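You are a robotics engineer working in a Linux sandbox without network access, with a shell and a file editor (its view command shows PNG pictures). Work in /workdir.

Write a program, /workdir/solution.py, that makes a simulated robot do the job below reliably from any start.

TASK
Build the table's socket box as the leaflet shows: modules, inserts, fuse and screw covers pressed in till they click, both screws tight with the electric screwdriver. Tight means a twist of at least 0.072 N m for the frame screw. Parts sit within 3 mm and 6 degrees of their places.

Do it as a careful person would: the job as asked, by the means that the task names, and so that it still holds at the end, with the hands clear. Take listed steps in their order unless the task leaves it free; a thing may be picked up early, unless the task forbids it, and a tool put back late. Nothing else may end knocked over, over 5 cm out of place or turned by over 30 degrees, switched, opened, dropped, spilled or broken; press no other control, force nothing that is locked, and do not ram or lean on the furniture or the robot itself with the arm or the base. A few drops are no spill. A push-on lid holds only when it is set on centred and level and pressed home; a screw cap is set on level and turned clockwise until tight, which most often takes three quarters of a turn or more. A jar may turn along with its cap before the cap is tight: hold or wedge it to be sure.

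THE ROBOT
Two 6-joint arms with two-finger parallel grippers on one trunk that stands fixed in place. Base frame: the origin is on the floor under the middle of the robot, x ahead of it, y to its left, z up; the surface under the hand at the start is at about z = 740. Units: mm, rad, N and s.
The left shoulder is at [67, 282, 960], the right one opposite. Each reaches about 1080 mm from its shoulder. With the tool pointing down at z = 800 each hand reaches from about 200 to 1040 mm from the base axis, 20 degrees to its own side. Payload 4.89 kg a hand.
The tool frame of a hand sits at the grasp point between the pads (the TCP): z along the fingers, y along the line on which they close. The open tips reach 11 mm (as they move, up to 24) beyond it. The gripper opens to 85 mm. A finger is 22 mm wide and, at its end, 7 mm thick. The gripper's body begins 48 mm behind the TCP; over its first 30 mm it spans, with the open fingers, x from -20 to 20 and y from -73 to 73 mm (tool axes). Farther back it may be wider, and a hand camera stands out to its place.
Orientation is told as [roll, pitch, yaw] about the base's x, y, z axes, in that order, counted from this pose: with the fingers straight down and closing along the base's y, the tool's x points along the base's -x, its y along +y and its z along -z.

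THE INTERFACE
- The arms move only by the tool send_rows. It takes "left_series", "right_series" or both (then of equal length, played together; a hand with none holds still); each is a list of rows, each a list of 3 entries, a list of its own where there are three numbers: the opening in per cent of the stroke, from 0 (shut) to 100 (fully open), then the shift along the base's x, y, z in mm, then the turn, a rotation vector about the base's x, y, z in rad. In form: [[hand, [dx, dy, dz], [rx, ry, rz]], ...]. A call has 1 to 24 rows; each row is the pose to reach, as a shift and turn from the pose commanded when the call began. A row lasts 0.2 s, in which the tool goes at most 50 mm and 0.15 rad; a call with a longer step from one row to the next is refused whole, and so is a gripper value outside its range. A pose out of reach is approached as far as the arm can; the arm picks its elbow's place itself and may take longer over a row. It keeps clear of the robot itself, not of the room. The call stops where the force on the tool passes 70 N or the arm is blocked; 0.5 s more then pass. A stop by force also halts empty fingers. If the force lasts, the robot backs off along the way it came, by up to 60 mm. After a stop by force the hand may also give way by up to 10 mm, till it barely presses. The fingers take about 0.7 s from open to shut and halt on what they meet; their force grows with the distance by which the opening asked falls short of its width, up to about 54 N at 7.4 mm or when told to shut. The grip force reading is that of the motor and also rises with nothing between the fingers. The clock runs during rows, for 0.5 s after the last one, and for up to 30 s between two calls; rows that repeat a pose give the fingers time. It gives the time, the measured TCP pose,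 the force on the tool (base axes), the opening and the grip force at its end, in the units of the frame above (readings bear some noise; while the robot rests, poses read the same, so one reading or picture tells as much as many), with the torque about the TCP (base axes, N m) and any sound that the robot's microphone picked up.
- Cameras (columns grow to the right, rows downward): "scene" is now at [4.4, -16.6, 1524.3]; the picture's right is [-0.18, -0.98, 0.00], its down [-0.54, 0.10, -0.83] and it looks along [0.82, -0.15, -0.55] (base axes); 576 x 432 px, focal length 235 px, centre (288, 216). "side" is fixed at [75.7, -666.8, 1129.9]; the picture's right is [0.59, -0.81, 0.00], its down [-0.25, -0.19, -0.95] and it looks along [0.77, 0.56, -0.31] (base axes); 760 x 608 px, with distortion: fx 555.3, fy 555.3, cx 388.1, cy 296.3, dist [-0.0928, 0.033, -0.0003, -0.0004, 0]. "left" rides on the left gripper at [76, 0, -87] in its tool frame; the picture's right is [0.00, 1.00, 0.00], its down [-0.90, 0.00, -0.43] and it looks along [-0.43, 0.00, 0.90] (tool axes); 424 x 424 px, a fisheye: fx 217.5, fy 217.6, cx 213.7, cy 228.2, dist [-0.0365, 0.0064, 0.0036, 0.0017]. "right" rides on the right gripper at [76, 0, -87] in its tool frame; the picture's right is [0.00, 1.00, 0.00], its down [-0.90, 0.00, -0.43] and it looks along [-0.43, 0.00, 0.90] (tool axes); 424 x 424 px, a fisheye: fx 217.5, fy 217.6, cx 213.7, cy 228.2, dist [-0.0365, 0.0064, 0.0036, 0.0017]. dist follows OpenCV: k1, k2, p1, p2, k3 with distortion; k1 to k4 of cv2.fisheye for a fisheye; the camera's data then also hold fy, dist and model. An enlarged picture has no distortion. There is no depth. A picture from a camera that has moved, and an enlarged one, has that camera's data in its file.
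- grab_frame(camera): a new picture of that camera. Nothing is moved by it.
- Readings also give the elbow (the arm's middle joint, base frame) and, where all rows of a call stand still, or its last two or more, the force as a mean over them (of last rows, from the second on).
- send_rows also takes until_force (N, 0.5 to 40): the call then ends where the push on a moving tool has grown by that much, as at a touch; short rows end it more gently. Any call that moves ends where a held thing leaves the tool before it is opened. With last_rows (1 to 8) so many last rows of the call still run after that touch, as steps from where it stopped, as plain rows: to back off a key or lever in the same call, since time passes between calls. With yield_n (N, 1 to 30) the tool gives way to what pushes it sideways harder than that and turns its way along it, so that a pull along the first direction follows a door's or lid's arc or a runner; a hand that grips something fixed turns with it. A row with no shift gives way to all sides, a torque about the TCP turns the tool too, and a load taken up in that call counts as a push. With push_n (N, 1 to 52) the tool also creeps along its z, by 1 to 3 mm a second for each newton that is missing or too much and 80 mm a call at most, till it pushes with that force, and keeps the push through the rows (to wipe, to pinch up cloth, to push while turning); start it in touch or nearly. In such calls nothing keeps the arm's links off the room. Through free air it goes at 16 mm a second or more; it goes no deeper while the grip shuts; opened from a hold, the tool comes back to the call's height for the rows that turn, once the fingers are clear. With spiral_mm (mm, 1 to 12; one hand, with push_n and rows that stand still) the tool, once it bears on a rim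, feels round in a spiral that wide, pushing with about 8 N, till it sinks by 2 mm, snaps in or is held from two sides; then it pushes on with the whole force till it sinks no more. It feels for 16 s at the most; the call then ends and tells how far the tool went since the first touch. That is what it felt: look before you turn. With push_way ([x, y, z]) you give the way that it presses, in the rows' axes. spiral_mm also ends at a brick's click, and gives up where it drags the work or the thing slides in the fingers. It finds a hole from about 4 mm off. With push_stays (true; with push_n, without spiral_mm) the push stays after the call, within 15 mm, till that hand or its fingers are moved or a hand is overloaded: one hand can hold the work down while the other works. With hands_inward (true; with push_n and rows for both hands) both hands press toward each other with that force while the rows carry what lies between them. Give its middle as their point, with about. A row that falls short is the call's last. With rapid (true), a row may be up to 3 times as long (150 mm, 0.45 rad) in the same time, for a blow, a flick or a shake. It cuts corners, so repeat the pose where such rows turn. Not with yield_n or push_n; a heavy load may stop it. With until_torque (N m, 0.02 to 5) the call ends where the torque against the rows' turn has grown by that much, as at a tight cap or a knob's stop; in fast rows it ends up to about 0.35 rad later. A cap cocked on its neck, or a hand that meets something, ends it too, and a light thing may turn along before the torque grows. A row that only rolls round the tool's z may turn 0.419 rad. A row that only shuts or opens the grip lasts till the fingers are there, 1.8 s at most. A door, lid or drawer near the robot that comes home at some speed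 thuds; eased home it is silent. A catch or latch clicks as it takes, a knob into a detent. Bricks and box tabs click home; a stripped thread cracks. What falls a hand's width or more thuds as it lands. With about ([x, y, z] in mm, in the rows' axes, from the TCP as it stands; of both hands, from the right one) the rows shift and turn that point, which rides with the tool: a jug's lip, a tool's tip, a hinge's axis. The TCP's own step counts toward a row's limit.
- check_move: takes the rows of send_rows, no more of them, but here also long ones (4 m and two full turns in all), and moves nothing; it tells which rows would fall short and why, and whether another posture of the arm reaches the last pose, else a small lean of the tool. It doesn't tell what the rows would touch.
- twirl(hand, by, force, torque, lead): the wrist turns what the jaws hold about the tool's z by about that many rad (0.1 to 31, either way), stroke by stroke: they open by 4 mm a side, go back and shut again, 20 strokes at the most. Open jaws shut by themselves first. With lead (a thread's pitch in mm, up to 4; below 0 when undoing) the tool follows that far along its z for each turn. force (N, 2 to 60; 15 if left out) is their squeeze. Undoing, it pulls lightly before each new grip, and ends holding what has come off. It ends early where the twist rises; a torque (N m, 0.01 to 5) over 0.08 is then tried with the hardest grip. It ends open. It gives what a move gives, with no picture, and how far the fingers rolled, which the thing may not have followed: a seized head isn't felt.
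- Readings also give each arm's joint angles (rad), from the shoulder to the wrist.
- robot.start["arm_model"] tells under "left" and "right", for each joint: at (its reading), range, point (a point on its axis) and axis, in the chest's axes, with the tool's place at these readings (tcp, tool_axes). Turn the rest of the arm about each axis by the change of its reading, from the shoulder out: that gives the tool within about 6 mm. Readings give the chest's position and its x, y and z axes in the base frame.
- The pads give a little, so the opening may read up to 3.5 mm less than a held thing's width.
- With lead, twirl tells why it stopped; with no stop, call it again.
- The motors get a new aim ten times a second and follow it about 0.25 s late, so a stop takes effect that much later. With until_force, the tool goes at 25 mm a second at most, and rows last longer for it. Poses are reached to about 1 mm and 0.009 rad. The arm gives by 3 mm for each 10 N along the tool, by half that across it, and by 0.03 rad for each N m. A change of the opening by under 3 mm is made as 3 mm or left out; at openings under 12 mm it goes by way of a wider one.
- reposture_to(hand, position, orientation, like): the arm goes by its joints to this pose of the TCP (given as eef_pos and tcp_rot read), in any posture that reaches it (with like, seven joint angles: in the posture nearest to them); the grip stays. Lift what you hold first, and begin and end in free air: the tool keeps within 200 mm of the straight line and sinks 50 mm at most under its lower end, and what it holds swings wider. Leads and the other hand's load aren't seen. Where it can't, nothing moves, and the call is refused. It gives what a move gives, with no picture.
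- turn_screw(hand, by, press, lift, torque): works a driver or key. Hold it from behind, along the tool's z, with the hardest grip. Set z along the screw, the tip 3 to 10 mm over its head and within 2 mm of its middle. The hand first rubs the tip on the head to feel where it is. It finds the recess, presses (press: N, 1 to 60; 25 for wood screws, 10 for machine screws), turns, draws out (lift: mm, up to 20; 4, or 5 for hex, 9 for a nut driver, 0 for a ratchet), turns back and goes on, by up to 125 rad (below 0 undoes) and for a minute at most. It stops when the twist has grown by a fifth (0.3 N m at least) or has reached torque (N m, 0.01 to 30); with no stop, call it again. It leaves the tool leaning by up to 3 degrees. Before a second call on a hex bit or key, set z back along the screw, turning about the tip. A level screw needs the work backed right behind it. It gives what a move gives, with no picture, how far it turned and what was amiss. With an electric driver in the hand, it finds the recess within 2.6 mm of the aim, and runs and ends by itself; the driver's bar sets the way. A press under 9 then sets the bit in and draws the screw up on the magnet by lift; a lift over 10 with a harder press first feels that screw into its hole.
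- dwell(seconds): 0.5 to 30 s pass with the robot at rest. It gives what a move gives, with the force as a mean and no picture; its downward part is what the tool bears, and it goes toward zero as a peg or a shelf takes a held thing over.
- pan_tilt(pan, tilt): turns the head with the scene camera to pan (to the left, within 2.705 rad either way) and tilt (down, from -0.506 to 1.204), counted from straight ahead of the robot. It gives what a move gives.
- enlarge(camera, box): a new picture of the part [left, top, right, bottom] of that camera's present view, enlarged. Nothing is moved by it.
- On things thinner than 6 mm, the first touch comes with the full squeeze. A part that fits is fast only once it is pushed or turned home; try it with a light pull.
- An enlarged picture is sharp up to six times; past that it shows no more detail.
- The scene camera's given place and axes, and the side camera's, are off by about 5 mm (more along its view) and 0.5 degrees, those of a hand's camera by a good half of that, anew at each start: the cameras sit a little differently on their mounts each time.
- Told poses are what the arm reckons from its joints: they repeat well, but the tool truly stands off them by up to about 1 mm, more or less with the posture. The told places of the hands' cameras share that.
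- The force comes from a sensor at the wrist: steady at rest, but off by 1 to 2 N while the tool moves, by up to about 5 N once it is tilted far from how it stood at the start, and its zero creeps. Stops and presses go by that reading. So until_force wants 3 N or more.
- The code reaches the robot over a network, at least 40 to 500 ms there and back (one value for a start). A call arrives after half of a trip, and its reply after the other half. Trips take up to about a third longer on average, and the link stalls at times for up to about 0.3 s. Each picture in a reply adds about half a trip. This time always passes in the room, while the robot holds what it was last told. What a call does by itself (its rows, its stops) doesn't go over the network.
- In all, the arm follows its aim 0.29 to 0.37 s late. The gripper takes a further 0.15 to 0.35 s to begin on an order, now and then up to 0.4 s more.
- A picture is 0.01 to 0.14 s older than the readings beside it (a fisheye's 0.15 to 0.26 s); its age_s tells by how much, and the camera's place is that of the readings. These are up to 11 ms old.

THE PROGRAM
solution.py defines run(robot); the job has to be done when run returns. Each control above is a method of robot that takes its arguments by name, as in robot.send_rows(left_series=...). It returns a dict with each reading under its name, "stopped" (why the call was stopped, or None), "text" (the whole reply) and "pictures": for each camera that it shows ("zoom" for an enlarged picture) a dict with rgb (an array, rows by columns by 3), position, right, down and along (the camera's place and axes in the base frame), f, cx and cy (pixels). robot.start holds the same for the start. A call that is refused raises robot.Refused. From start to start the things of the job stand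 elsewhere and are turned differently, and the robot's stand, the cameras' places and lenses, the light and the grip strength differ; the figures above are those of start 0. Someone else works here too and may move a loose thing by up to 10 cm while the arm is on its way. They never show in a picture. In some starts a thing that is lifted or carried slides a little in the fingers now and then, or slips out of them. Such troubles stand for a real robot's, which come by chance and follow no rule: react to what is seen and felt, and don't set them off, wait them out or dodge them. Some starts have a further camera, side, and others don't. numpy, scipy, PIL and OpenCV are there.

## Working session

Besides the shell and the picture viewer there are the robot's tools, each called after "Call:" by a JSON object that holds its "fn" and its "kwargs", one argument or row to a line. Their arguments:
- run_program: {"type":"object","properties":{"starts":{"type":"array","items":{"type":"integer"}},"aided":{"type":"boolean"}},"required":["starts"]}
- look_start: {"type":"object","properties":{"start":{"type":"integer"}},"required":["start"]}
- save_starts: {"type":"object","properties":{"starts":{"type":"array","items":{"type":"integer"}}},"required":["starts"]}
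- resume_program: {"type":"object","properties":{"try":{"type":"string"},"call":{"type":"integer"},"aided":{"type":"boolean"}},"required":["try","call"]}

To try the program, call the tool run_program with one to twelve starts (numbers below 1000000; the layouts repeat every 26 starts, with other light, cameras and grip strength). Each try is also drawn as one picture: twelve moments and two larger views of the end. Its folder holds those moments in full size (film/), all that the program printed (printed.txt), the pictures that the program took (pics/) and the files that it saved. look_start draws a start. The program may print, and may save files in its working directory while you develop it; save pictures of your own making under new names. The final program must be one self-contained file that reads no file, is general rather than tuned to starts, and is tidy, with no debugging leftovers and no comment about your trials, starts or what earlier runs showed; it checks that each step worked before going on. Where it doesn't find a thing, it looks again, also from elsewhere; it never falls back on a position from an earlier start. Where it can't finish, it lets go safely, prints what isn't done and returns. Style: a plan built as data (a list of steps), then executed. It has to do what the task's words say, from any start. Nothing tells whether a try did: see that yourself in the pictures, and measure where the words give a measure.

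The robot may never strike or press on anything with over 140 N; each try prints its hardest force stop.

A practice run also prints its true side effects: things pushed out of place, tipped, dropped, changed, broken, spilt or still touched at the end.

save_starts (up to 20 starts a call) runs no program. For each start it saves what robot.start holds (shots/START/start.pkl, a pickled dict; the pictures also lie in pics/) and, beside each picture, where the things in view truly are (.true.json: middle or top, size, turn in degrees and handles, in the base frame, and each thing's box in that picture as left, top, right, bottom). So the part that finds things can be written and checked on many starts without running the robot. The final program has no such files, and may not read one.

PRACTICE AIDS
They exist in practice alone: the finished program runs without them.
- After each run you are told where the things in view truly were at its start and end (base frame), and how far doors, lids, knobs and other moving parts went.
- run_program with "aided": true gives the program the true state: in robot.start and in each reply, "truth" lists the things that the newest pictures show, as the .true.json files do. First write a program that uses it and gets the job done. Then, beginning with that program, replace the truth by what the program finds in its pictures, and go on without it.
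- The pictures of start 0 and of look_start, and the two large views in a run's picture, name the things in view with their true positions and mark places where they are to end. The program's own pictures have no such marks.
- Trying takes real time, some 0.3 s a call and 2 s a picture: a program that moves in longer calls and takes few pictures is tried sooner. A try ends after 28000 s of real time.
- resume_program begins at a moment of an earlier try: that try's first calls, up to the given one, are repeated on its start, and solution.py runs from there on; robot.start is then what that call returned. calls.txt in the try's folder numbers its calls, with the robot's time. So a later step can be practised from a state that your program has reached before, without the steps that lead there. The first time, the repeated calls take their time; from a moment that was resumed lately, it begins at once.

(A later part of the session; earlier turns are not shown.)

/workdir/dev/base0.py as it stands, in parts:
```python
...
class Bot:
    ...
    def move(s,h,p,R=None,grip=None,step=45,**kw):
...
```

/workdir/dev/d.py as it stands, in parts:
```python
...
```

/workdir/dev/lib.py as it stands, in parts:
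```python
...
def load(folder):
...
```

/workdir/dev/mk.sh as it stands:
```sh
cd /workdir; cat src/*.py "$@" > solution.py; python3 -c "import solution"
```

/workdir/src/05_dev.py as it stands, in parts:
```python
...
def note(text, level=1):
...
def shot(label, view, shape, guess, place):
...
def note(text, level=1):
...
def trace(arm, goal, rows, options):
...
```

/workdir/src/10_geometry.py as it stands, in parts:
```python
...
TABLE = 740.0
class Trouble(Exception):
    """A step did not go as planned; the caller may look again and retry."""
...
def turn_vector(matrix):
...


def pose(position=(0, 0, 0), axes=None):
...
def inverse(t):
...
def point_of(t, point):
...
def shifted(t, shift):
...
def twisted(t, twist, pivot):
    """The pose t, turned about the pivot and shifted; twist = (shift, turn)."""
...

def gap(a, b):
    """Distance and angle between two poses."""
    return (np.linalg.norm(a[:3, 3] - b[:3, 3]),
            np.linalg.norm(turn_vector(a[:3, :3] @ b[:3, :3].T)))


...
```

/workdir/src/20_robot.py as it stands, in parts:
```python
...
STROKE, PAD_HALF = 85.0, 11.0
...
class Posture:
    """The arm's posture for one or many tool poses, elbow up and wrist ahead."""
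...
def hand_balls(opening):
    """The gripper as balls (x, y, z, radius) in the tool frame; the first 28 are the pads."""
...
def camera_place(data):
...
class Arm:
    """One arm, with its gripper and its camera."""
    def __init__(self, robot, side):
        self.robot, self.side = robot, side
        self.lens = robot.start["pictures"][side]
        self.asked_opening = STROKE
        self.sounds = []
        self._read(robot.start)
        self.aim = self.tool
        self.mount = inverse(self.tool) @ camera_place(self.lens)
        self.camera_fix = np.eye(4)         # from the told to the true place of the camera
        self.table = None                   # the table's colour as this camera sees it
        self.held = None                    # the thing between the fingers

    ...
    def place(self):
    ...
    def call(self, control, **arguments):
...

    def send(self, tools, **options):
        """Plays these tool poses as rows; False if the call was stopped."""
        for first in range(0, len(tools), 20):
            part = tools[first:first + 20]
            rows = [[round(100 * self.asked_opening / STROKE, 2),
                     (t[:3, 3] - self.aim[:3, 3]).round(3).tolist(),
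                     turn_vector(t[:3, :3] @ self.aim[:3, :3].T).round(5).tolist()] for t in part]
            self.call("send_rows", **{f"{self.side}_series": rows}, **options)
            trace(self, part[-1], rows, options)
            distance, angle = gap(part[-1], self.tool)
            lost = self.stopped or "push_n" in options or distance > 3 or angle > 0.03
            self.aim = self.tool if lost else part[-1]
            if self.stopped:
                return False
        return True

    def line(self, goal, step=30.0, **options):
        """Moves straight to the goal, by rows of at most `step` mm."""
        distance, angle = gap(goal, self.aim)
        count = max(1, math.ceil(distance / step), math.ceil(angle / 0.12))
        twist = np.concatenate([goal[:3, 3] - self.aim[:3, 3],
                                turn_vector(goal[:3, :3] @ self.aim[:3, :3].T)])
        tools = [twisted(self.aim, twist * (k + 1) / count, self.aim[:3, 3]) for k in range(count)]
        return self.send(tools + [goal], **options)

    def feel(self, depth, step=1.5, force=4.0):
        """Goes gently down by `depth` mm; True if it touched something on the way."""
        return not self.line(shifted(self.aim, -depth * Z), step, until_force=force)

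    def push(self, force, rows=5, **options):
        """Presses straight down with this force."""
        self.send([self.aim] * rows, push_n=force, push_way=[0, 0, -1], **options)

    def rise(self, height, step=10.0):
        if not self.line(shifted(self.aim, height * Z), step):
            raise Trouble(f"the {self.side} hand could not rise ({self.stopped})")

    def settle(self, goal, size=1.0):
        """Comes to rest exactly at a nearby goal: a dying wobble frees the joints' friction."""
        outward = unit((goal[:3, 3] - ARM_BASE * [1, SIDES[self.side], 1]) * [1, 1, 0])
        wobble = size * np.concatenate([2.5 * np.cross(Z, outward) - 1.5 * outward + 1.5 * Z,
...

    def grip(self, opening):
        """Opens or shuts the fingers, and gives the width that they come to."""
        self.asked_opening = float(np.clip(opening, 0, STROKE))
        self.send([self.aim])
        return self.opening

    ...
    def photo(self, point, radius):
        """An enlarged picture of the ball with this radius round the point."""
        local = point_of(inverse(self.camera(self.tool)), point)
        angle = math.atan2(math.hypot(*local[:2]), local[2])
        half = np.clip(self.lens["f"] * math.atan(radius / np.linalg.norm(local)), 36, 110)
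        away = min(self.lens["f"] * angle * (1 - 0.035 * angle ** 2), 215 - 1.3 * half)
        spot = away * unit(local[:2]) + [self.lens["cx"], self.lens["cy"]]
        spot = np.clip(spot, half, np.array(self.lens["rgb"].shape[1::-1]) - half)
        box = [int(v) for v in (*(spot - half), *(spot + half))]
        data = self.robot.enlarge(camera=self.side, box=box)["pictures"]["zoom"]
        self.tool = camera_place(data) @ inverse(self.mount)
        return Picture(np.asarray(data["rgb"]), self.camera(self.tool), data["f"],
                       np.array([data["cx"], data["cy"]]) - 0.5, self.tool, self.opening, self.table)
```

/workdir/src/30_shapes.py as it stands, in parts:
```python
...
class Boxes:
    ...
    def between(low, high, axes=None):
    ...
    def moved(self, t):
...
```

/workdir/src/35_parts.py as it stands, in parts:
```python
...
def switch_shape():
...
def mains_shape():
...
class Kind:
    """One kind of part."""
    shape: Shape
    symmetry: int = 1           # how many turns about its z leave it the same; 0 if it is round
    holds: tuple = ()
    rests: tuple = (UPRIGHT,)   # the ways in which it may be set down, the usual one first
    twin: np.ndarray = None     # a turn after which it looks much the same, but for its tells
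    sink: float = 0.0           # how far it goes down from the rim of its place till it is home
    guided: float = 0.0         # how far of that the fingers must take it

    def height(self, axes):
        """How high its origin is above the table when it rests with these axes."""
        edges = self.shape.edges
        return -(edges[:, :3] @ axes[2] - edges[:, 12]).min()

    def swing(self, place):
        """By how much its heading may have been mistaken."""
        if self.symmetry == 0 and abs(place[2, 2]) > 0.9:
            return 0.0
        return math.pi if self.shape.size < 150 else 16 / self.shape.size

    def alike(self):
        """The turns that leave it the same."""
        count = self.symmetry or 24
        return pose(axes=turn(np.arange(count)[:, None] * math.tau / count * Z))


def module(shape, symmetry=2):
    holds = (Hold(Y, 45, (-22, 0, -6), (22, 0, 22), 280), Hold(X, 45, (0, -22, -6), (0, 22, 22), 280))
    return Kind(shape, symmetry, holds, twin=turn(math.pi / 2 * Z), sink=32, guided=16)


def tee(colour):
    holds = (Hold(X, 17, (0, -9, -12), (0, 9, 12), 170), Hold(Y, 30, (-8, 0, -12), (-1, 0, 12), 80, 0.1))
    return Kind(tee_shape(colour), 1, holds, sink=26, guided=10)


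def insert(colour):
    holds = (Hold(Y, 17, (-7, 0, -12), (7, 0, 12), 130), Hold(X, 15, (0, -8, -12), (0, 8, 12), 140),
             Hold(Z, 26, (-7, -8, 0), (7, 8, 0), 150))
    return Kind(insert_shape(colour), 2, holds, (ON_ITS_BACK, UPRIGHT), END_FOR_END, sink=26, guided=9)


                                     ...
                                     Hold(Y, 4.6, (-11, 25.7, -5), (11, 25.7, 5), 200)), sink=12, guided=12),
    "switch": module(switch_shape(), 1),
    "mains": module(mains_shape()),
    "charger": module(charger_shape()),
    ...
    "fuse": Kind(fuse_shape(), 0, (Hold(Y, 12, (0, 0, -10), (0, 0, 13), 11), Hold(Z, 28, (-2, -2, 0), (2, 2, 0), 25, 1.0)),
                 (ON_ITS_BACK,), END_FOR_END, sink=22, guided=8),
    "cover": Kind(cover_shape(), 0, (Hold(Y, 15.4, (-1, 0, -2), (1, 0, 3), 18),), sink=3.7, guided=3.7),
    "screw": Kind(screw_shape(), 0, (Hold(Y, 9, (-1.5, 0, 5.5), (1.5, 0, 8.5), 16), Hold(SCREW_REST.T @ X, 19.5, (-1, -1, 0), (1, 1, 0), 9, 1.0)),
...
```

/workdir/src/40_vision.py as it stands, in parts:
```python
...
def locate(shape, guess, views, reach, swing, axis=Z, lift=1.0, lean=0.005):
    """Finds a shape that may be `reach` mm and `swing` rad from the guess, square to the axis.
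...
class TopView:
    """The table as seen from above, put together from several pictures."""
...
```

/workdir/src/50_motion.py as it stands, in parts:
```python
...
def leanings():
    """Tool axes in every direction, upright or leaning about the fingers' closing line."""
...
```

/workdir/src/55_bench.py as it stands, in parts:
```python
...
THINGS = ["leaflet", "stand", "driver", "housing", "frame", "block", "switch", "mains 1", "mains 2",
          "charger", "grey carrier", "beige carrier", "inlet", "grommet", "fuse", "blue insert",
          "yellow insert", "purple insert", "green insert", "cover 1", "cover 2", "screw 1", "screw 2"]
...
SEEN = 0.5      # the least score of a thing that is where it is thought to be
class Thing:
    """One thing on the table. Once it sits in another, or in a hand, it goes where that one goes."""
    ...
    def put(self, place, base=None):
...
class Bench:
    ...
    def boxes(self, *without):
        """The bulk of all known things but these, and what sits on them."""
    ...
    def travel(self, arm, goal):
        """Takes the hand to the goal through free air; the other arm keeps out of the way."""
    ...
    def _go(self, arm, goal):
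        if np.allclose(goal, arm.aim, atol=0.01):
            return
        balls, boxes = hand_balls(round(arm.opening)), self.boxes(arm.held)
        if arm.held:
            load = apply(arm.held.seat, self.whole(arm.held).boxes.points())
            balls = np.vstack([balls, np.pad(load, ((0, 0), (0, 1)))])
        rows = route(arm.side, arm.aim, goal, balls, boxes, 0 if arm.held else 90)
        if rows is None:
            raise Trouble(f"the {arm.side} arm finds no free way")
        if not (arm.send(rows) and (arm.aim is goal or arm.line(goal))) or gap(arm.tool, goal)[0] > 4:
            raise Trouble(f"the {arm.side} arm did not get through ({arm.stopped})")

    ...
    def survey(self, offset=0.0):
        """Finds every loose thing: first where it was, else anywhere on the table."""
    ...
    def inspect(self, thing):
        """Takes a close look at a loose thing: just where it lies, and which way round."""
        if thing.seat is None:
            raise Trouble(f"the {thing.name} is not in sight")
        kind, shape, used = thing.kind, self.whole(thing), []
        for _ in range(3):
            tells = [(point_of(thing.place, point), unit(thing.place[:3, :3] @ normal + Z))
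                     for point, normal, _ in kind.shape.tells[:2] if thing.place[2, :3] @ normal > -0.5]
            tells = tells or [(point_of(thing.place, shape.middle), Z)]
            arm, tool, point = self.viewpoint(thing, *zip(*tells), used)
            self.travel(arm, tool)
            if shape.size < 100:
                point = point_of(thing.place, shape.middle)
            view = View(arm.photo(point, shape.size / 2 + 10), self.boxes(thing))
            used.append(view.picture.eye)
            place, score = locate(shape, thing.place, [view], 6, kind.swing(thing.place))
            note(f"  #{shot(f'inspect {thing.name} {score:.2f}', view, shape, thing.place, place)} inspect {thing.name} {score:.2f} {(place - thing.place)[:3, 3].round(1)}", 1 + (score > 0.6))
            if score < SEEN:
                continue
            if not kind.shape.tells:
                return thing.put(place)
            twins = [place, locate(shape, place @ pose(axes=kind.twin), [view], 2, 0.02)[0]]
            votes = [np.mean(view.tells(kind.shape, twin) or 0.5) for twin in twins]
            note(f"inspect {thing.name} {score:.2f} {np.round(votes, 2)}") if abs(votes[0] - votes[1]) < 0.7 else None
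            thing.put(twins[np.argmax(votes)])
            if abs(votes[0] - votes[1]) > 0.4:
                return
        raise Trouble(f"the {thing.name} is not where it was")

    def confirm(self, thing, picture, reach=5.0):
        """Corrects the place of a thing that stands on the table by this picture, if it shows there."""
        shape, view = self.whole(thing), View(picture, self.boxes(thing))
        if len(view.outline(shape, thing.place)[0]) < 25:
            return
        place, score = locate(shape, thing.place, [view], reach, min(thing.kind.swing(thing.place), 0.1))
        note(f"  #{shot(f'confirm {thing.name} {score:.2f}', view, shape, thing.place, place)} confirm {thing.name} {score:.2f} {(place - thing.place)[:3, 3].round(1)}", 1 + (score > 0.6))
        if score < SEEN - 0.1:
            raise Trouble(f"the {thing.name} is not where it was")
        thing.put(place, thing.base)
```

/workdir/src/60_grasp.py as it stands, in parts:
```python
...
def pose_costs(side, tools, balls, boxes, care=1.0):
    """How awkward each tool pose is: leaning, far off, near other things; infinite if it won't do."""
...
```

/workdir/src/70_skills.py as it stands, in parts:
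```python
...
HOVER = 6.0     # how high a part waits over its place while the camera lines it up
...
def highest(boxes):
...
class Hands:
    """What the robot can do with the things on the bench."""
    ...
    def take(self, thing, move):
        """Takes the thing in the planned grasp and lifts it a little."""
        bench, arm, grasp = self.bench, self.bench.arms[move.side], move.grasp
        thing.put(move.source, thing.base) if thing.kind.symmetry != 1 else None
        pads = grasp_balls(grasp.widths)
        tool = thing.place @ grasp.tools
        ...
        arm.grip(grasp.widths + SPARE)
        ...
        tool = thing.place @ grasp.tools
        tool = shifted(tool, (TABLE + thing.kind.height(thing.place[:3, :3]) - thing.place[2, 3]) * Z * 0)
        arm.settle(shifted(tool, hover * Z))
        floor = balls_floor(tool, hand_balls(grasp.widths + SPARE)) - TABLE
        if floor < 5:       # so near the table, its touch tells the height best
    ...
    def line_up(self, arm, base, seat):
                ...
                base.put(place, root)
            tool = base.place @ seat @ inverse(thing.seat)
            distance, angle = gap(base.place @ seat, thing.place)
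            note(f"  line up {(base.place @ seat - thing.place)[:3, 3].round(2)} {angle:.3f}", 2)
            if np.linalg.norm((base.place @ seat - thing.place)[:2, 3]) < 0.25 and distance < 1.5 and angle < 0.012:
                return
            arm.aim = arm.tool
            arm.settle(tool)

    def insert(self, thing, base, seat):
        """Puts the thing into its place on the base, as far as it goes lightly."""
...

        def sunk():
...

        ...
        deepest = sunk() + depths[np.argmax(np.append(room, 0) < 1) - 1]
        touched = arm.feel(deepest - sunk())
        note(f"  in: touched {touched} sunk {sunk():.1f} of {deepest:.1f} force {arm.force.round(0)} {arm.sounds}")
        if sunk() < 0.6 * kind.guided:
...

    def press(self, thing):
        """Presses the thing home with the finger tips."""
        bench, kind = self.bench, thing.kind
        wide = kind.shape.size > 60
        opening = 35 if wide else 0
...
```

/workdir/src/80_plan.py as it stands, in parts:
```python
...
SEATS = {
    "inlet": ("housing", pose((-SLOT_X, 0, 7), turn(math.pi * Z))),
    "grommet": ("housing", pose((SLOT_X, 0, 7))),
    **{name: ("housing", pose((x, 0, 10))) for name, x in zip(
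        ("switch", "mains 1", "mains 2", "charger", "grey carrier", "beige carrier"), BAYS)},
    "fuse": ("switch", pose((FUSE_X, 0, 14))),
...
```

```bash
cd /workdir && head -8 runs/019_start6/calls.txt; python3 - <<'E'
import re
p='/workdir/src/20_robot.py'; s=open(p).read()
a=s.index('    def send(self'); b=s.index('    def grip(self')
s=s[:a]+'''    def send(self, tools, **options):
        """Plays these tool poses as rows; False if the call was stopped."""
        for first in range(0, len(tools), 20):
            part = tools[first:first + 20]
            rows = [[round(100 * self.asked_opening / STROKE, 2),
                     (t[:3, 3] - self.aim[:3, 3]).round(3).tolist(),
                     turn_vector(t[:3, :3] @ self.aim[:3, :3].T).round(5).tolist()] for t in part]
            self.call("send_rows", **{f"{self.side}_series": rows}, **options)
            trace(self, part[-1], rows, options)
            # The commanded pose isn't told: the readings since the last stop are averaged for it.
            distance, angle = gap(part[-1], self.tool)
            lost = self.stopped or "push_n" in options or distance > 2.5 or angle > 0.03
            self.readings = 1 if lost else min(self.readings + 1, 6)
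            self.aim = between(part[-1], self.tool, 1 / self.readings)
            if self.stopped:
                return False
        return True

    def line(self, goal, step=30.0, **options):
        """Moves straight to the goal, by rows of at most `step` mm."""
        distance, angle = gap(goal, self.aim)
        count = max(1, math.ceil(distance / step), math.ceil(angle / 0.12))
        return self.send([between(self.aim, goal, (k + 1) / count) for k in range(count)] + [goal], **options)

    def reach(self, goal, step=10.0):
        """Moves straight to the goal, also out of a push, in which the arm has given way."""
        for _ in range(4):
            if not self.line(goal, step):
                break
            if gap(goal, self.tool)[0] < 2.5:
                return
        raise Trouble(f"the {self.side} arm did not get through ({self.stopped})")

    def rise(self, height, step=10.0):
        self.reach(shifted(self.tool if self.readings == 1 else self.aim, height * Z), step)

    def feel(self, depth, step=1.5, force=4.0):
        """Goes gently down by `depth` mm; True if it touched something on the way."""
        return not self.line(shifted(self.aim, -depth * Z), step, until_force=force)

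    def push(self, force, rows=5, **options):
        """Presses straight down with this force."""
        self.send([self.aim] * rows, push_n=force, push_way=[0, 0, -1], **options)

'''+s[b:]
s=s.replace("        self.tool = camera_place(data) @ inverse(self.mount)\n","")
s=s.replace("        self.aim = self.tool\n        self.mount","        self.aim, self.readings = self.tool, 1\n        self.mount")
s=s.replace("self.reach(shifted(self.tool if self.readings == 1 else self.aim, height * Z), step)","self.reach(shifted(self.aim, height * Z), step)")
open(p,'w').write(s)
p='/workdir/src/10_geometry.py'; s=open(p).read()
s=s.replace('''def gap(a, b):''','''def between(a, b, share):
    """The pose that lies this share of the way from a to b."""
    twist = np.concatenate([b[:3, 3] - a[:3, 3], turn_vector(b[:3, :3] @ a[:3, :3].T)])
    return twisted(a, share * twist, a[:3, 3])


def gap(a, b):''')
open(p,'w').write(s)
p='/workdir/src/55_bench.py'; s=open(p).read()
s=s.replace("        if np.allclose(goal, arm.aim, atol=0.01):\n            return","        distance, angle = gap(goal, arm.aim)\n        if distance < 1 and angle < 0.01:\n            return")
s=s.replace('''        if not (arm.send(rows) and (arm.aim is goal or arm.line(goal))) or gap(arm.tool, goal)[0] > 4:
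            raise Trouble(f"the {arm.side} arm did not get through ({arm.stopped})")''','''        if not arm.send(rows):
            raise Trouble(f"the {arm.side} arm did not get through ({arm.stopped})")
        if gap(arm.tool, goal)[0] > 2.5:
            arm.reach(goal)''')
open(p,'w').write(s)
E
cat >> src/05_dev.py <<'E'
class Counting:
    def __init__(s, robot, n=0): s._r, s.n, s.start, s.Refused, s.last = robot, n, robot.start, robot.Refused, robot.start
    def __getattr__(s, name):
        f = getattr(s._r, name)
        def g(**k):
            r = f(**k); s.n += 1; s.last = r
            for t in r.get('truth') or []: TRUTH[t['name'] + str(t.get('id', ''))] = t
            return r
        return g
TRUTH = {}
def checkpoint(b, label):
    import pickle
    n = b.arms['left'].robot.n
    st = dict(things={k: (None if t.base is None else getattr(t.base, 'name', None) or t.base.side, t.seat) for k, t in b.things.items()},
              arms={s: {k: (v.name if k == 'held' and v else v) for k, v in a.__dict__.items() if k != 'robot'} for s, a in b.arms.items()},
              on_table=b.top.on_table, n=n)
    pickle.dump(st, open(f'ck{n}.pkl', 'wb')); note(f'ck {n} {label}', 2)
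def restore(robot, run, n):
    import pickle, glob
    st = pickle.load(open(glob.glob(f'/workdir/runs/{run}*/ck{n}.pkl')[-1], 'rb'))
    robot = Counting(robot, n)
    b = Bench.__new__(Bench); b.things = {k: Thing(k) for k in THINGS}; b.arms = {}
    for s, d in st['arms'].items():
        a = b.arms[s] = Arm.__new__(Arm); a.__dict__.update(d); a.robot = robot; a.held = a.held and b.things[a.held]
    for k, (base, seat) in st['things'].items():
        b[k].base, b[k].seat = base and (b.things.get(base) or b.arms[base]), seat
    b.top = TopView.__new__(TopView); b.top.on_table = st['on_table']
    return b
E
```

```text
1 2.1 s send_rows
2 3.9 s send_rows
3 5.0 s dwell
4 5.1 s enlarge
5 8.9 s send_rows
6 10.0 s dwell
7 10.1 s enlarge
8 14.9 s send_rows
```

```bash
cd /workdir && python3 - <<'E'
p='/workdir/src/70_skills.py'; s=open(p).read()
s=s.replace('''        tool = shifted(tool, (TABLE + thing.kind.height(thing.place[:3, :3]) - thing.place[2, 3]) * Z * 0)
        arm.settle(shifted(tool, hover * Z))
''','''        arm.reach(shifted(tool, hover * Z))
''')
s=s.replace("        thing.put(move.source, thing.base) if thing.kind.symmetry != 1 else None\n","        thing.put(move.source, thing.base)\n")
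a=s.index("            tool = base.place @ seat @ inverse(thing.seat)\n"); b=s.index("    def insert(self")
s=s[:a]+'''            distance, angle = gap(base.place @ seat, thing.place)
            note(f"  line up {(base.place @ seat - thing.place)[:3, 3].round(2)} {angle:.3f}", 2)
            arm.reach(base.place @ seat @ inverse(thing.seat))
            if distance < 1.5 and angle < 0.02:
                return

'''+s[b:]
a=s.index("        wide = kind.shape.size > 60")
s=s[:a]+'''        opening = kind.pressing
        balls, top = hand_balls(opening), point_of(thing.place, (0, 0, kind.top))
        axes = thing.place[:3, :3] @ leanings()
        tips = balls[:28, :3] @ axes.swapaxes(1, 2)
        low = tips[..., 2] < tips[..., 2].min(1, keepdims=True) + 0.5
        touch = (tips * low[..., None]).sum(1) / low.sum(1)[:, None] - 1.5 * Z
        tools = pose(top - touch, axes)
        square = np.abs(leanings()[:, :2, 1]).max(1) > 0.99
        costs = {side: pose_costs(side, shifted(tools, 2.5 * Z), balls, bench.boxes(), 2) + np.where(square, 0, np.inf)
                 + 0.1 * (arm.aim[0, 3] < 500) + 0.05 * np.abs(Posture(side, tools).roll - Posture(side, arm.aim).roll)
                 for side, arm in bench.arms.items()}
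        side = min(costs, key=lambda side: costs[side].min())
        if not np.isfinite(costs[side].min()):
            raise Trouble(f"no finger gets to the {thing.name}")
        arm, tool = bench.arms[side], tools[costs[side].argmin()]
        seat = thing.seat
        thing.seat = shifted(seat, (kind.sink - 0.6 * kind.guided) * Z)
        arm.grip(opening)
        bench.travel(arm, shifted(tool, (kind.sink + HOVER) * Z))
        thing.seat = seat
        arm.feel(kind.sink + HOVER + 8)
        first = arm.tool[2, 3] - tool[2, 3]
        for force in (25, 52):
            arm.sounds.clear()
            arm.push(force)
            note(f"  press {side} lean {np.degrees(np.arccos(-tool[2, 2])):.0f}: first {first:.1f}, at {force} N {arm.tool[2, 3] - tool[2, 3]:.1f} {arm.force.round(0)} {arm.sounds}")
            note(arm.text, 9)
            if arm.sounds:
                break
        arm.rise(15)
'''
open(p,'w').write(s)
p='/workdir/src/35_parts.py'; s=open(p).read()
s=s.replace('''    guided: float = 0.0         # how far of that the fingers must take it
''','''    guided: float = 0.0         # how far of that the fingers must take it
    top: float = 0.0            # the height of the face on which it is pressed home
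    pressing: float = 0.0       # the opening of the fingers that press it
''')
s=s.replace("sink=32, guided=16)","sink=32, guided=16, top=22, pressing=35)").replace("sink=26, guided=10)","sink=26, guided=10, top=13)").replace("sink=26, guided=9)","sink=26, guided=9, top=13)").replace("sink=22, guided=8)","sink=22, guided=8, top=14)").replace("sink=3.7, guided=3.7)","sink=3.7, guided=3.7, top=5)")
open(p,'w').write(s)
E
cat > dev/r1.py <<'E'
VERBOSE=1
def run(robot):
    b=Bench(Counting(robot)); b.survey(); h=Hands(b); b.inspect(b['housing'])
    try:
        for n,(base,seat) in list(SEATS.items())[:13]:
            checkpoint(b,n)
            h.insert(b[n],b[base],seat); h.press(b[n])
        checkpoint(b,'end')
    except Trouble as e: print('TROUBLE',e)
E
sh dev/mk.sh dev/r1.py
```

```text
(no output)
```

Call:
{"fn": "run_program", "kwargs": {
  "starts": [6],
  "aided": true
}}

```text
start 6: the program ran to its end; ended at 224 s after 110 calls; force stops 0; side effects: none; picture: runs/020_start6/film.png
truly, at the start (base frame, mm): socket box housing middle [796.0, 59.0, 760.0], turned -94.0 degrees; power inlet middle [922.0, -59.0, 753.0], turned 177.0 degrees; cable grommet middle [709.0, -197.0, 753.0], turned -30.0 degrees; trim frame middle [710.0, 50.0, 745.0], turned -90.0 degrees; switch module middle [854.0, 348.0, 763.0], turned -163.0 degrees; mains module middle [669.0, 453.0, 762.0], turned 22.0 degrees; mains module middle [919.0, 504.0, 762.0], turned -17.0 degrees; charger module middle [888.0, 236.0, 762.0], turned 167.0 degrees; grey jack carrier middle [756.0, 309.0, 762.0], turned 27.0 degrees; beige jack carrier middle [751.0, 417.0, 762.0], turned -163.0 degrees; blue network insert middle [657.0, -360.0, 747.0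], turned 164.0 degrees; yellow network insert middle [653.0, 29.0, 747.0], turned 171.0 degrees; purple video insert middle [746.0, -362.0, 747.0], turned 128.0 degrees; green audio insert middle [909.0, -5.0, 747.0], turned -148.0 degrees; fuse carrier middle [729.0, -267.0, 746.0], turned 6.0 degrees; frame screw middle [655.0, -110.0, 744.0], turned -58.0 degrees
truly, at the end (base frame, mm): socket box housing middle [796.0, 59.0, 760.0], turned -94.0 degrees; power inlet middle [806.0, 232.0, 767.0], turned 87.0 degrees; cable grommet middle [785.0, -114.0, 767.0], turned -94.0 degrees; trim frame middle [710.0, 50.0, 745.0], turned -90.0 degrees; switch module middle [803.0, 181.0, 771.0], turned -94.0 degrees; mains module middle [669.0, 453.0, 762.0], turned 22.0 degrees; mains module middle [919.0, 504.0, 762.0], turned -17.0 degrees; charger module middle [888.0, 236.0, 762.0], turned 167.0 degrees; grey jack carrier middle [756.0, 309.0, 762.0], turned 27.0 degrees; beige jack carrier middle [751.0, 417.0, 762.0], turned -163.0 degrees; blue network insert middle [657.0, -360.0, 747.0], turned 164.0 degrees; yellow network insert middle [653.0, 29.0, 747.0], turned 171.0 degrees; purple video insert middle [746.0, -362.0, 747.0], turned 128.0 degrees; green audio insert middle [909.0, -5.0, 747.0], turned -148.0 degrees; fuse carrier middle [729.0, -267.0, 746.0], turned 6.0 degrees; frame screw middle [655.0, -110.0, 744.0], turned -58.0 degrees
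inlet: l w30 30>30 c1.2
  in: touched False sunk 10.9 of 11.1 force [1. 0. 0.] []
  press left lean 0: first -1.1, at 25 N -1.3 [-6.  2. 24.] []
  press left lean 0: first -1.1, at 52 N -1.4 [-15.   4.  53.] []
grommet: r w17 0>0 c0.2
  in: touched False sunk 14.3 of 14.2 force [-0.  0.  0.] []
  press right lean 0: first -0.9, at 25 N -1.0 [-8. -2. 25.] []
  press right lean 0: first -0.9, at 52 N -1.2 [-14.  -4.  51.] []
switch: l w45 0>0 c0.1
  in: touched True sunk 12.4 of 29.7 force [ 1.  1. -0.] []
  press left lean 0: first 19.8, at 25 N 11.5 [-2.  1. 20.] []
  press left lean 0: first 19.8, at 52 N -0.0 [-10.   3.  48.] ['heard: snap']
TROUBLE the left arm did not get through (stopped in row 3 (left hand): the held thing left the tool; the commanded pose is now the measured one)
```

```bash
cd /workdir && tail -n 48 runs/020_start6/trace.txt | cut -c1-220
```

```text
left_wrist_force: [-2.2, 1.2, 20.4]
left_mean force: [-2.07, 0.95, 13.17]
left_wrist_torque: [0.05, 0.28, 0.01]
left_grip_width: 35.6
left_finger_force: 4.2
left_joint angles: [0.138, 0.846, 0.0, 1.183, 2.026, 1.569, -1.497]
left_elbow: [373.9, 369.2, 1241.9]
right_eef_pos: [459.1, -449.8, 1050.2]
right_tcp_rot: [0.001, 0.002, -0.002]
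right_wrist_force: [-0.1, 0.7, 0.6]
right_mean force: [-0.24, 0.55, 0.35]
right_wrist_torque: [-0.08, -0.04, 0.0]
right_grip_width: 0.0
right_finger_force: 39.0
right_joint angles: [-0.415, -0.251, 0.0, 2.026, 1.773, 1.571, -0.414]
right_elbow: [-33.8, -371.1, 1372.1]
left joints allow a turn about the tool's z of: [1.571, -4.538]
chest position: [-0.5, -0.2, 959.9]
chest axes: [[1.0, 0.0, 0.0006], [0.0, 1.0, 0.0001], [-0.0006, -0.0001, 1.0]]
head pan, tilt: [0.026, 0.775]
      l n5 d[0. 0. 0.] at [803.2 180.7 814.8] err [  0.3   0.1 -11.5] [ 0. -0.  0.] F[-10.   3.  48.] w34.6 {'push_n': 52, 'push_way': [0, 0, -1]}  ['heard: snap']
  press left lean 0: first 19.8, at 52 N -0.0 [-10.   3.  48.] ['heard: snap']
clock: 221.4
left_eef_pos: [803.2, 180.7, 814.8]
left_tcp_rot: [-0.002, -0.002, -1.635]
left_wrist_force: [-10.5, 3.2, 47.8]
left_mean force: [-7.27, 1.46, 35.47]
left_wrist_torque: [0.04, 0.65, 0.02]
left_grip_width: 34.6
left_finger_force: 12.7
left_joint angles: [0.138, 0.862, 0.0, 1.187, 2.047, 1.567, -1.497]
left_elbow: [379.0, 369.0, 1236.0]
right_eef_pos: [458.4, -450.0, 1050.3]
right_tcp_rot: [0.001, 0.0, -0.002]
right_wrist_force: [0.0, 0.9, 0.5]
right_mean force: [-0.12, 0.65, 0.48]
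right_wrist_torque: [-0.12, -0.01, 0.01]
right_grip_width: 0.0
right_finger_force: 39.0
right_joint angles: [-0.415, -0.251, 0.0, 2.026, 1.773, 1.571, -0.414]
right_elbow: [-33.8, -371.1, 1372.1]
left joints allow a turn about the tool's z of: [1.571, -4.538]
chest position: [-1.3, -0.2, 960.1]
chest axes: [[1.0, 0.0, 0.0015], [0.0, 1.0, 0.0002], [-0.0015, -0.0002, 1.0]]
head pan, tilt: [0.026, 0.775]
heard: snap
      l n3 d[ 0.  0. 15.] at [803.2 180.7 815. ] err [  0.    0.  -14.8] [-0. -2.  0.] F[-3.  1. 20.] w33.7   
      l n3 d[ 0.   0.  14.8] at [802.6 180.8 818.6] err [ -0.6   0.1 -11.2] [-2.  6. -0.] F[ 1.  0. -1.] w35.6  stopped in row 3 (left hand): the held thing left the tool; the commanded pose is now the measured one 
```

```bash
cd /workdir && python3 - <<'E'
p='/workdir/src/20_robot.py'; s=open(p).read()
s=s.replace('''        for _ in range(4):
            if not self.line(goal, step):
                break
''','''        for _ in range(6):
            if not self.line(goal, step) and (self.held or "left the tool" not in self.stopped):
                break
''')
open(p,'w').write(s)
p='/workdir/src/70_skills.py'; s=open(p).read()
s=s.replace("            note(arm.text, 9)\n","")
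open(p,'w').write(s)
E
grep "^ck" runs/020_start6/trace.txt
cat > dev/r2.py <<'E'
VERBOSE=1
def run(robot):
    b=restore(robot,RUN,CK); h=Hands(b)
    try:
        for n,(base,seat) in list(SEATS.items())[:UPTO]:
            if b[n].base is not None: continue
            checkpoint(b,n)
            h.insert(b[n],b[base],seat)
            if b[n].kind.top: h.press(b[n])
        checkpoint(b,'end')
    except Trouble as e: print('TROUBLE',e)
E
cat > dev/res.sh <<'E'
# usage: res.sh file RUN CK [extra python]
cd /workdir; (echo; echo "RUN,CK='$2',$3"; echo "$4") > /tmp/res.py; sh dev/mk.sh $1 /tmp/res.py
E
```

```text
ck 32 inlet
ck 60 grommet
ck 87 switch
```

```bash
cd /workdir && sh dev/res.sh dev/r2.py 020 87 "UPTO=13"
```

```text
(no output)
```

Call:
{"fn": "resume_program", "kwargs": {
  "try": "runs/020_start6",
  "call": 87,
  "aided": true
}}

```text
start 6: the program ran to its end; ended at 322 s after 67 calls; force stops 0; side effects: tbox mains2 is still touched; picture: runs/021_start6/film.png
truly, at the start (base frame, mm): socket box housing middle [796.0, 59.0, 760.0], turned -94.0 degrees; power inlet middle [922.0, -59.0, 753.0], turned 177.0 degrees; cable grommet middle [709.0, -197.0, 753.0], turned -30.0 degrees; trim frame middle [710.0, 50.0, 745.0], turned -90.0 degrees; switch module middle [854.0, 348.0, 763.0], turned -163.0 degrees; mains module middle [669.0, 453.0, 762.0], turned 22.0 degrees; mains module middle [919.0, 504.0, 762.0], turned -17.0 degrees; charger module middle [888.0, 236.0, 762.0], turned 167.0 degrees; grey jack carrier middle [756.0, 309.0, 762.0], turned 27.0 degrees; beige jack carrier middle [751.0, 417.0, 762.0], turned -163.0 degrees; blue network insert middle [657.0, -360.0, 747.0], turned 164.0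 degrees; yellow network insert middle [653.0, 29.0, 747.0], turned 171.0 degrees; purple video insert middle [746.0, -362.0, 747.0], turned 128.0 degrees; green audio insert middle [909.0, -5.0, 747.0], turned -148.0 degrees; fuse carrier middle [729.0, -267.0, 746.0], turned 6.0 degrees; frame screw middle [655.0, -110.0, 744.0], turned -58.0 degrees
truly, at the end (base frame, mm): socket box housing middle [782.0, 60.0, 760.0], turned -92.0 degrees; power inlet middle [787.0, 233.0, 767.0], turned 88.0 degrees; cable grommet middle [777.0, -114.0, 767.0], turned -92.0 degrees; trim frame middle [710.0, 50.0, 745.0], turned -90.0 degrees; switch module middle [786.0, 182.0, 771.0], turned -92.0 degrees; mains module middle [784.0, 133.0, 770.0], turned -92.0 degrees; mains module middle [792.0, 83.0, 802.0], turned -90.0 degrees; charger module middle [888.0, 236.0, 762.0], turned 167.0 degrees; grey jack carrier middle [756.0, 309.0, 762.0], turned 27.0 degrees; beige jack carrier middle [751.0, 417.0, 762.0], turned -163.0 degrees; blue network insert middle [657.0, -360.0, 747.0], turned 164.0 degrees; yellow network insert middle [653.0, 29.0, 747.0], turned 171.0 degrees; purple video insert middle [746.0, -362.0, 747.0], turned 128.0 degrees; green audio insert middle [909.0, -5.0, 747.0], turned -148.0 degrees; fuse carrier middle [729.0, -267.0, 746.0], turned 6.0 degrees; frame screw middle [654.0, -111.0, 743.0], turned -114.0 degrees
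switch: l w45 0>0 c0.1
  in: touched True sunk 13.2 of 29.5 force [1. 1. 1.] []
  press left lean 0: first 19.4, at 25 N 10.6 [-5.  2. 22.] []
  press left lean 0: first 19.4, at 52 N -0.8 [-10.   3.  47.] ['heard: snap']
mains 1: l w45 0>0 c0.1
  in: touched True sunk 12.8 of 29.4 force [ 1.  0. -1.] ['heard: snap']
  press left lean 0: first 19.2, at 25 N 5.5 [-2.  2. 13.] []
  press left lean 0: first 19.2, at 52 N -15.5 [ 8.  2. 14.] ['heard: snap']
mains 2: l w45 0>0 c0.1
  #11 confirm housing 0.45 [-0.5  0.1 -0.2]
  #13 confirm housing 0.46 [-0.8  0.3 -0. ]
  #15 confirm housing 0.44 [-1.7  0.3 -0. ]
  #17 confirm housing 0.46 [-1.5 -0.2  0.1]
  in: touched True sunk 0.6 of 33.6 force [1. 1. 1.] ['heard: snap']
  spiral: sunk 0.6 moved [ 0.7 -2.2  0. ] None ['heard: snap']
TROUBLE the mains 2 does not go in
```

```bash
cd /workdir && grep -n "" runs/021_start6/trace.txt | sed -n '/^[0-9]*:mains 1/,/^[0-9]*:mains 2/p' | cut -c1-220 | tail -n 22; python3 dev/d.py - 5,6,10,11 400
```

```text
48:      l n4 d[  2.7  -6.3 -33.3] at [799.7 132.5 838.5] err [ 0.28  0.06 -0.18] [ 5. -1.  2.] F[ 0.  1. -1.] w44.9   
49:  #6 held 0.80 [ 0.2 -0.1  0.2] 0.0
50:  #7 confirm housing 0.87 [ 0.5  0.6 -0.5]
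51:  line up [0.32 0.06 0.04] 0.005
52:      l n2 d[ 0.6  0.2 -0.1] at [799.8 132.5 838.6] err [-0.31 -0.16  0.06] [ 3. -3.  1.] F[ 0.  1. -1.] w44.9   
53:      l n20 d[  0.    0.  -29.6] at [799.8 132.1 819.7] err [-0.26 -0.54 10.73] [ 3. -3.  1.] F[ 1.  0. -1.] w44.9 {'until_force': 4.0} stopped in row 16 (left hand): the force on the tool changed by as much as was as
54:  in: touched True sunk 12.8 of 29.4 force [ 1.  0. -1.] ['heard: snap']
55:      l n1 d[0. 0. 0.] at [800.  132.4 819.9] err [0.2 0.3 0.2] [-2.  5. -0.] F[1. 1. 0.] w53.5   
56:      l n3 d[ 0.   0.  19.3] at [800.1 132.6 839.1] err [ 0.2   0.35 -0.05] [-1.  3. -0.] F[ 0.  1. -0.] w53.5   
57:      l n1 d[0. 0. 0.] at [800.  132.6 839.1] err [ 0.03  0.23 -0.03] [-1.  2. -0.] F[ 1.  1. -0.] w34.6   
58:      l n3 d[-0.   0.4 14. ] at [800.1 133.5 853. ] err [ 0.17  0.67 -0.14] [1. 2. 1.] F[ 1.  0. -1.] w34.6   
59:      l n20 d[  0.    0.  -29.7] at [800.6 133.4 834.3] err [ 0.64  0.43 10.87] [1. 2. 1.] F[0. 1. 0.] w34.6 {'until_force': 4.0} stopped in row 16 (left hand): the force on the tool changed by as much as was asked; t
60:      l n5 d[0. 0. 0.] at [800.8 133.1 820.6] err [  0.2  -0.3 -13.7] [ 2. -0.  0.] F[-2.  2. 13.] w35.3 {'push_n': 25, 'push_way': [0, 0, -1]}  
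61:  press left lean 0: first 19.2, at 25 N 5.5 [-2.  2. 13.] []
62:      l n5 d[0. 0. 0.] at [805.6 133.3 799.6] err [  4.8   0.2 -21. ] [ -6. -21.   4.] F[ 8.  2. 14.] w39.3 {'push_n': 52, 'push_way': [0, 0, -1]}  ['heard: snap']
63:  press left lean 0: first 19.2, at 52 N -15.5 [ 8.  2. 14.] ['heard: snap']
64:      l n3 d[ 0.  0. 15.] at [800.  133.4 803.7] err [ -5.6   0.1 -10.9] [ 4. 19. -7.] F[-1.  1.  2.] w34.6   
65:      l n3 d[ 5.6 -0.1 10.9] at [805.5 133.1 813.9] err [-0.1 -0.2 -0.7] [-4.  0.  2.] F[ 0.  0. -1.] w36.3   
66:ck 134 mains 2
67:      l n15 d[121.  305.   13.3] at [927.  438.6 826.9] err [ 0.42  0.45 -0.69] [ 1. -2. -3.] F[0. 1. 0.] w36.3   
68:  #8 inspect mains 2 0.92 [0.  1.6 0.5]
69:mains 2: l w45 0>0 c0.1
```

View /workdir/pics/m.png

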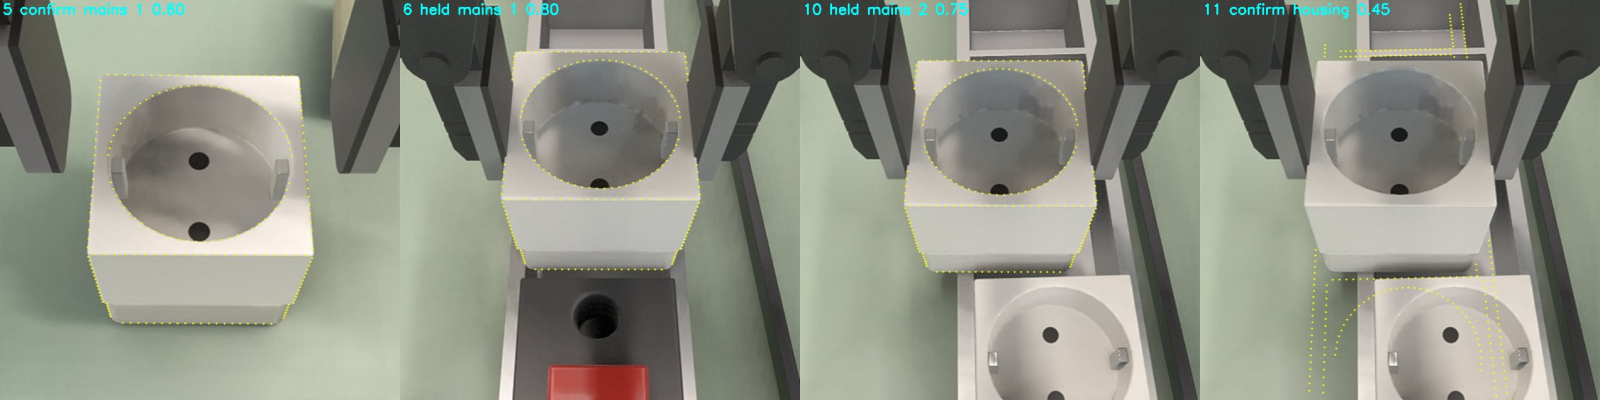

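```bash
cd /workdir && python3 - <<'E'
p='/workdir/src/35_parts.py'; s=open(p).read()
s=s.replace("def module(shape, symmetry=2):","def module(shape, symmetry=2, top=22.0, pressing=0.0):").replace("top=22, pressing=35)","top=top, pressing=pressing)")
s=s.replace('module(switch_shape(), 1)','module(switch_shape(), 1, pressing=32)').replace('module(mains_shape())','module(mains_shape(), top=6.5)')
open(p,'w').write(s)
p='/workdir/src/70_skills.py'; s=open(p).read()
s=s.replace('''        arm.grip(opening)
        bench.travel(arm, shifted(tool, (kind.sink + HOVER) * Z))
        thing.seat = seat
        arm.feel(kind.sink + HOVER + 8)
''','''        over = highest(kind.shape.boxes.moved(thing.place)) + HOVER - top[2]
        arm.grip(opening)
        bench.travel(arm, shifted(tool, over * Z))
        thing.seat = seat
        arm.feel(over + 8)
''').replace("        arm.rise(15)\n","        arm.reach(shifted(tool, over * Z))\n")
s=s.replace("        touched = arm.feel(deepest - sunk())\n","        arm.sounds.clear()\n        touched = arm.feel(deepest - sunk())\n")
open(p,'w').write(s)
p='/workdir/src/55_bench.py'; s=open(p).read()
s=s.replace('''        place, score = locate(shape, thing.place, [view], reach, min(thing.kind.swing(thing.place), 0.1))
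        note(f"  #{shot(f'confirm''','''        place, score = locate(shape, thing.place, [view], reach, min(thing.kind.swing(thing.place), 0.1))
        if score < 0.7:
            wider = locate(shape, thing.place, [view], 20, min(thing.kind.swing(thing.place), 0.3))
            place, score = wider if wider[1] > score + 0.1 else (place, score)
        note(f"  #{shot(f'confirm''').replace("        if score < SEEN - 0.1:","        if score < SEEN:")
open(p,'w').write(s)
E
grep "^ck" runs/021_start6/trace.txt; sh dev/res.sh dev/r2.py 021 110 "UPTO=13"
```

```text
ck 87 switch
ck 111 mains 1
ck 134 mains 2
```

```bash
cd /workdir && sh dev/res.sh dev/r2.py 021 111 "UPTO=13"; head -2 runs/021_start6/calls.txt; tail -1 runs/021_start6/calls.txt
```

```text
1 1.5 s send_rows
2 3.7 s send_rows
154 322.3 s send_rows
```

Call:
{"fn": "resume_program", "kwargs": {
  "try": "runs/021_start6",
  "call": 111,
  "aided": true
}}

```text
start 6: the program ran to its end; ended at 412 s after 91 calls; force stops 0; side effects: none; picture: runs/022_start6/film.png
truly, at the start (base frame, mm): socket box housing middle [796.0, 59.0, 760.0], turned -94.0 degrees; power inlet middle [922.0, -59.0, 753.0], turned 177.0 degrees; cable grommet middle [709.0, -197.0, 753.0], turned -30.0 degrees; trim frame middle [710.0, 50.0, 745.0], turned -90.0 degrees; switch module middle [854.0, 348.0, 763.0], turned -163.0 degrees; mains module middle [669.0, 453.0, 762.0], turned 22.0 degrees; mains module middle [919.0, 504.0, 762.0], turned -17.0 degrees; charger module middle [888.0, 236.0, 762.0], turned 167.0 degrees; grey jack carrier middle [756.0, 309.0, 762.0], turned 27.0 degrees; beige jack carrier middle [751.0, 417.0, 762.0], turned -163.0 degrees; blue network insert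 middle [657.0, -360.0, 747.0], turned 164.0 degrees; yellow network insert middle [653.0, 29.0, 747.0], turned 171.0 degrees; purple video insert middle [746.0, -362.0, 747.0], turned 128.0 degrees; green audio insert middle [909.0, -5.0, 747.0], turned -148.0 degrees; fuse carrier middle [729.0, -267.0, 746.0], turned 6.0 degrees; frame screw middle [655.0, -110.0, 744.0], turned -58.0 degrees
truly, at the end (base frame, mm): socket box housing middle [793.0, 59.0, 760.0], turned -94.0 degrees; power inlet middle [806.0, 232.0, 767.0], turned 86.0 degrees; cable grommet middle [780.0, -114.0, 767.0], turned -94.0 degrees; trim frame middle [710.0, 50.0, 745.0], turned -90.0 degrees; switch module middle [802.0, 181.0, 771.0], turned -94.0 degrees; mains module middle [799.0, 133.0, 770.0], turned -94.0 degrees; mains module middle [795.0, 84.0, 770.0], turned -94.0 degrees; charger module middle [791.0, 35.0, 770.0], turned 86.0 degrees; grey jack carrier middle [787.0, -14.0, 784.0], turned -95.0 degrees; beige jack carrier middle [751.0, 417.0, 762.0], turned -163.0 degrees; blue network insert middle [657.0, -360.0, 747.0], turned 164.0 degrees; yellow network insert middle [653.0, 29.0, 747.0], turned 171.0 degrees; purple video insert middle [746.0, -362.0, 747.0], turned 128.0 degrees; green audio insert middle [909.0, -5.0, 747.0], turned -148.0 degrees; fuse carrier middle [729.0, -267.0, 746.0], turned 6.0 degrees; frame screw middle [655.0, -110.0, 744.0], turned -58.0 degrees
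mains 1: l w45 0>0 c0.1
  #1 confirm mains 1 0.59 [-0.1 -0.7 -0. ]
  in: touched True sunk 12.5 of 29.3 force [ 2.  0. -0.] []
  press left lean 0: first 18.1, at 25 N 4.8 [-3.  2. 12.] []
  press left lean 0: first 18.1, at 52 N -1.1 [-16.   6.  51.] ['heard: snap']
mains 2: l w45 0>0 c0.1
  in: touched True sunk 12.7 of 33.4 force [ 0. -0.  0.] []
  press left lean 0: first 18.9, at 25 N 10.3 [-1.  2. 21.] []
  press left lean 0: first 18.9, at 52 N -1.0 [-10.   3.  50.] ['heard: snap']
charger: l w45 0>0 c0.1
  in: touched True sunk 7.4 of 29.6 force [ 1. -0. -1.] []
  spiral: sunk 14.1 moved [-3.3 -0.4 -6.7] stopped in row 5 (left hand): it sank and bears again, or is held from two sides; the commanded pose is now the measured one []
  press left lean 0: first 17.9, at 25 N 11.3 [-1.  3. 22.] []
  press left lean 0: first 17.9, at 52 N -0.9 [-9.  6. 46.] ['heard: snap']
grey carrier: l w45 0>0 c0.1
  in: touched True sunk 3.5 of 29.0 force [ 1.  0. -1.] []
  spiral: sunk 18.4 moved [ -0.3  -0.2 -14.9] stopped in row 5 (left hand): it sank and bears again, or is held from two sides; the commanded pose is now the measured one []
TROUBLE the left arm finds no free way
```

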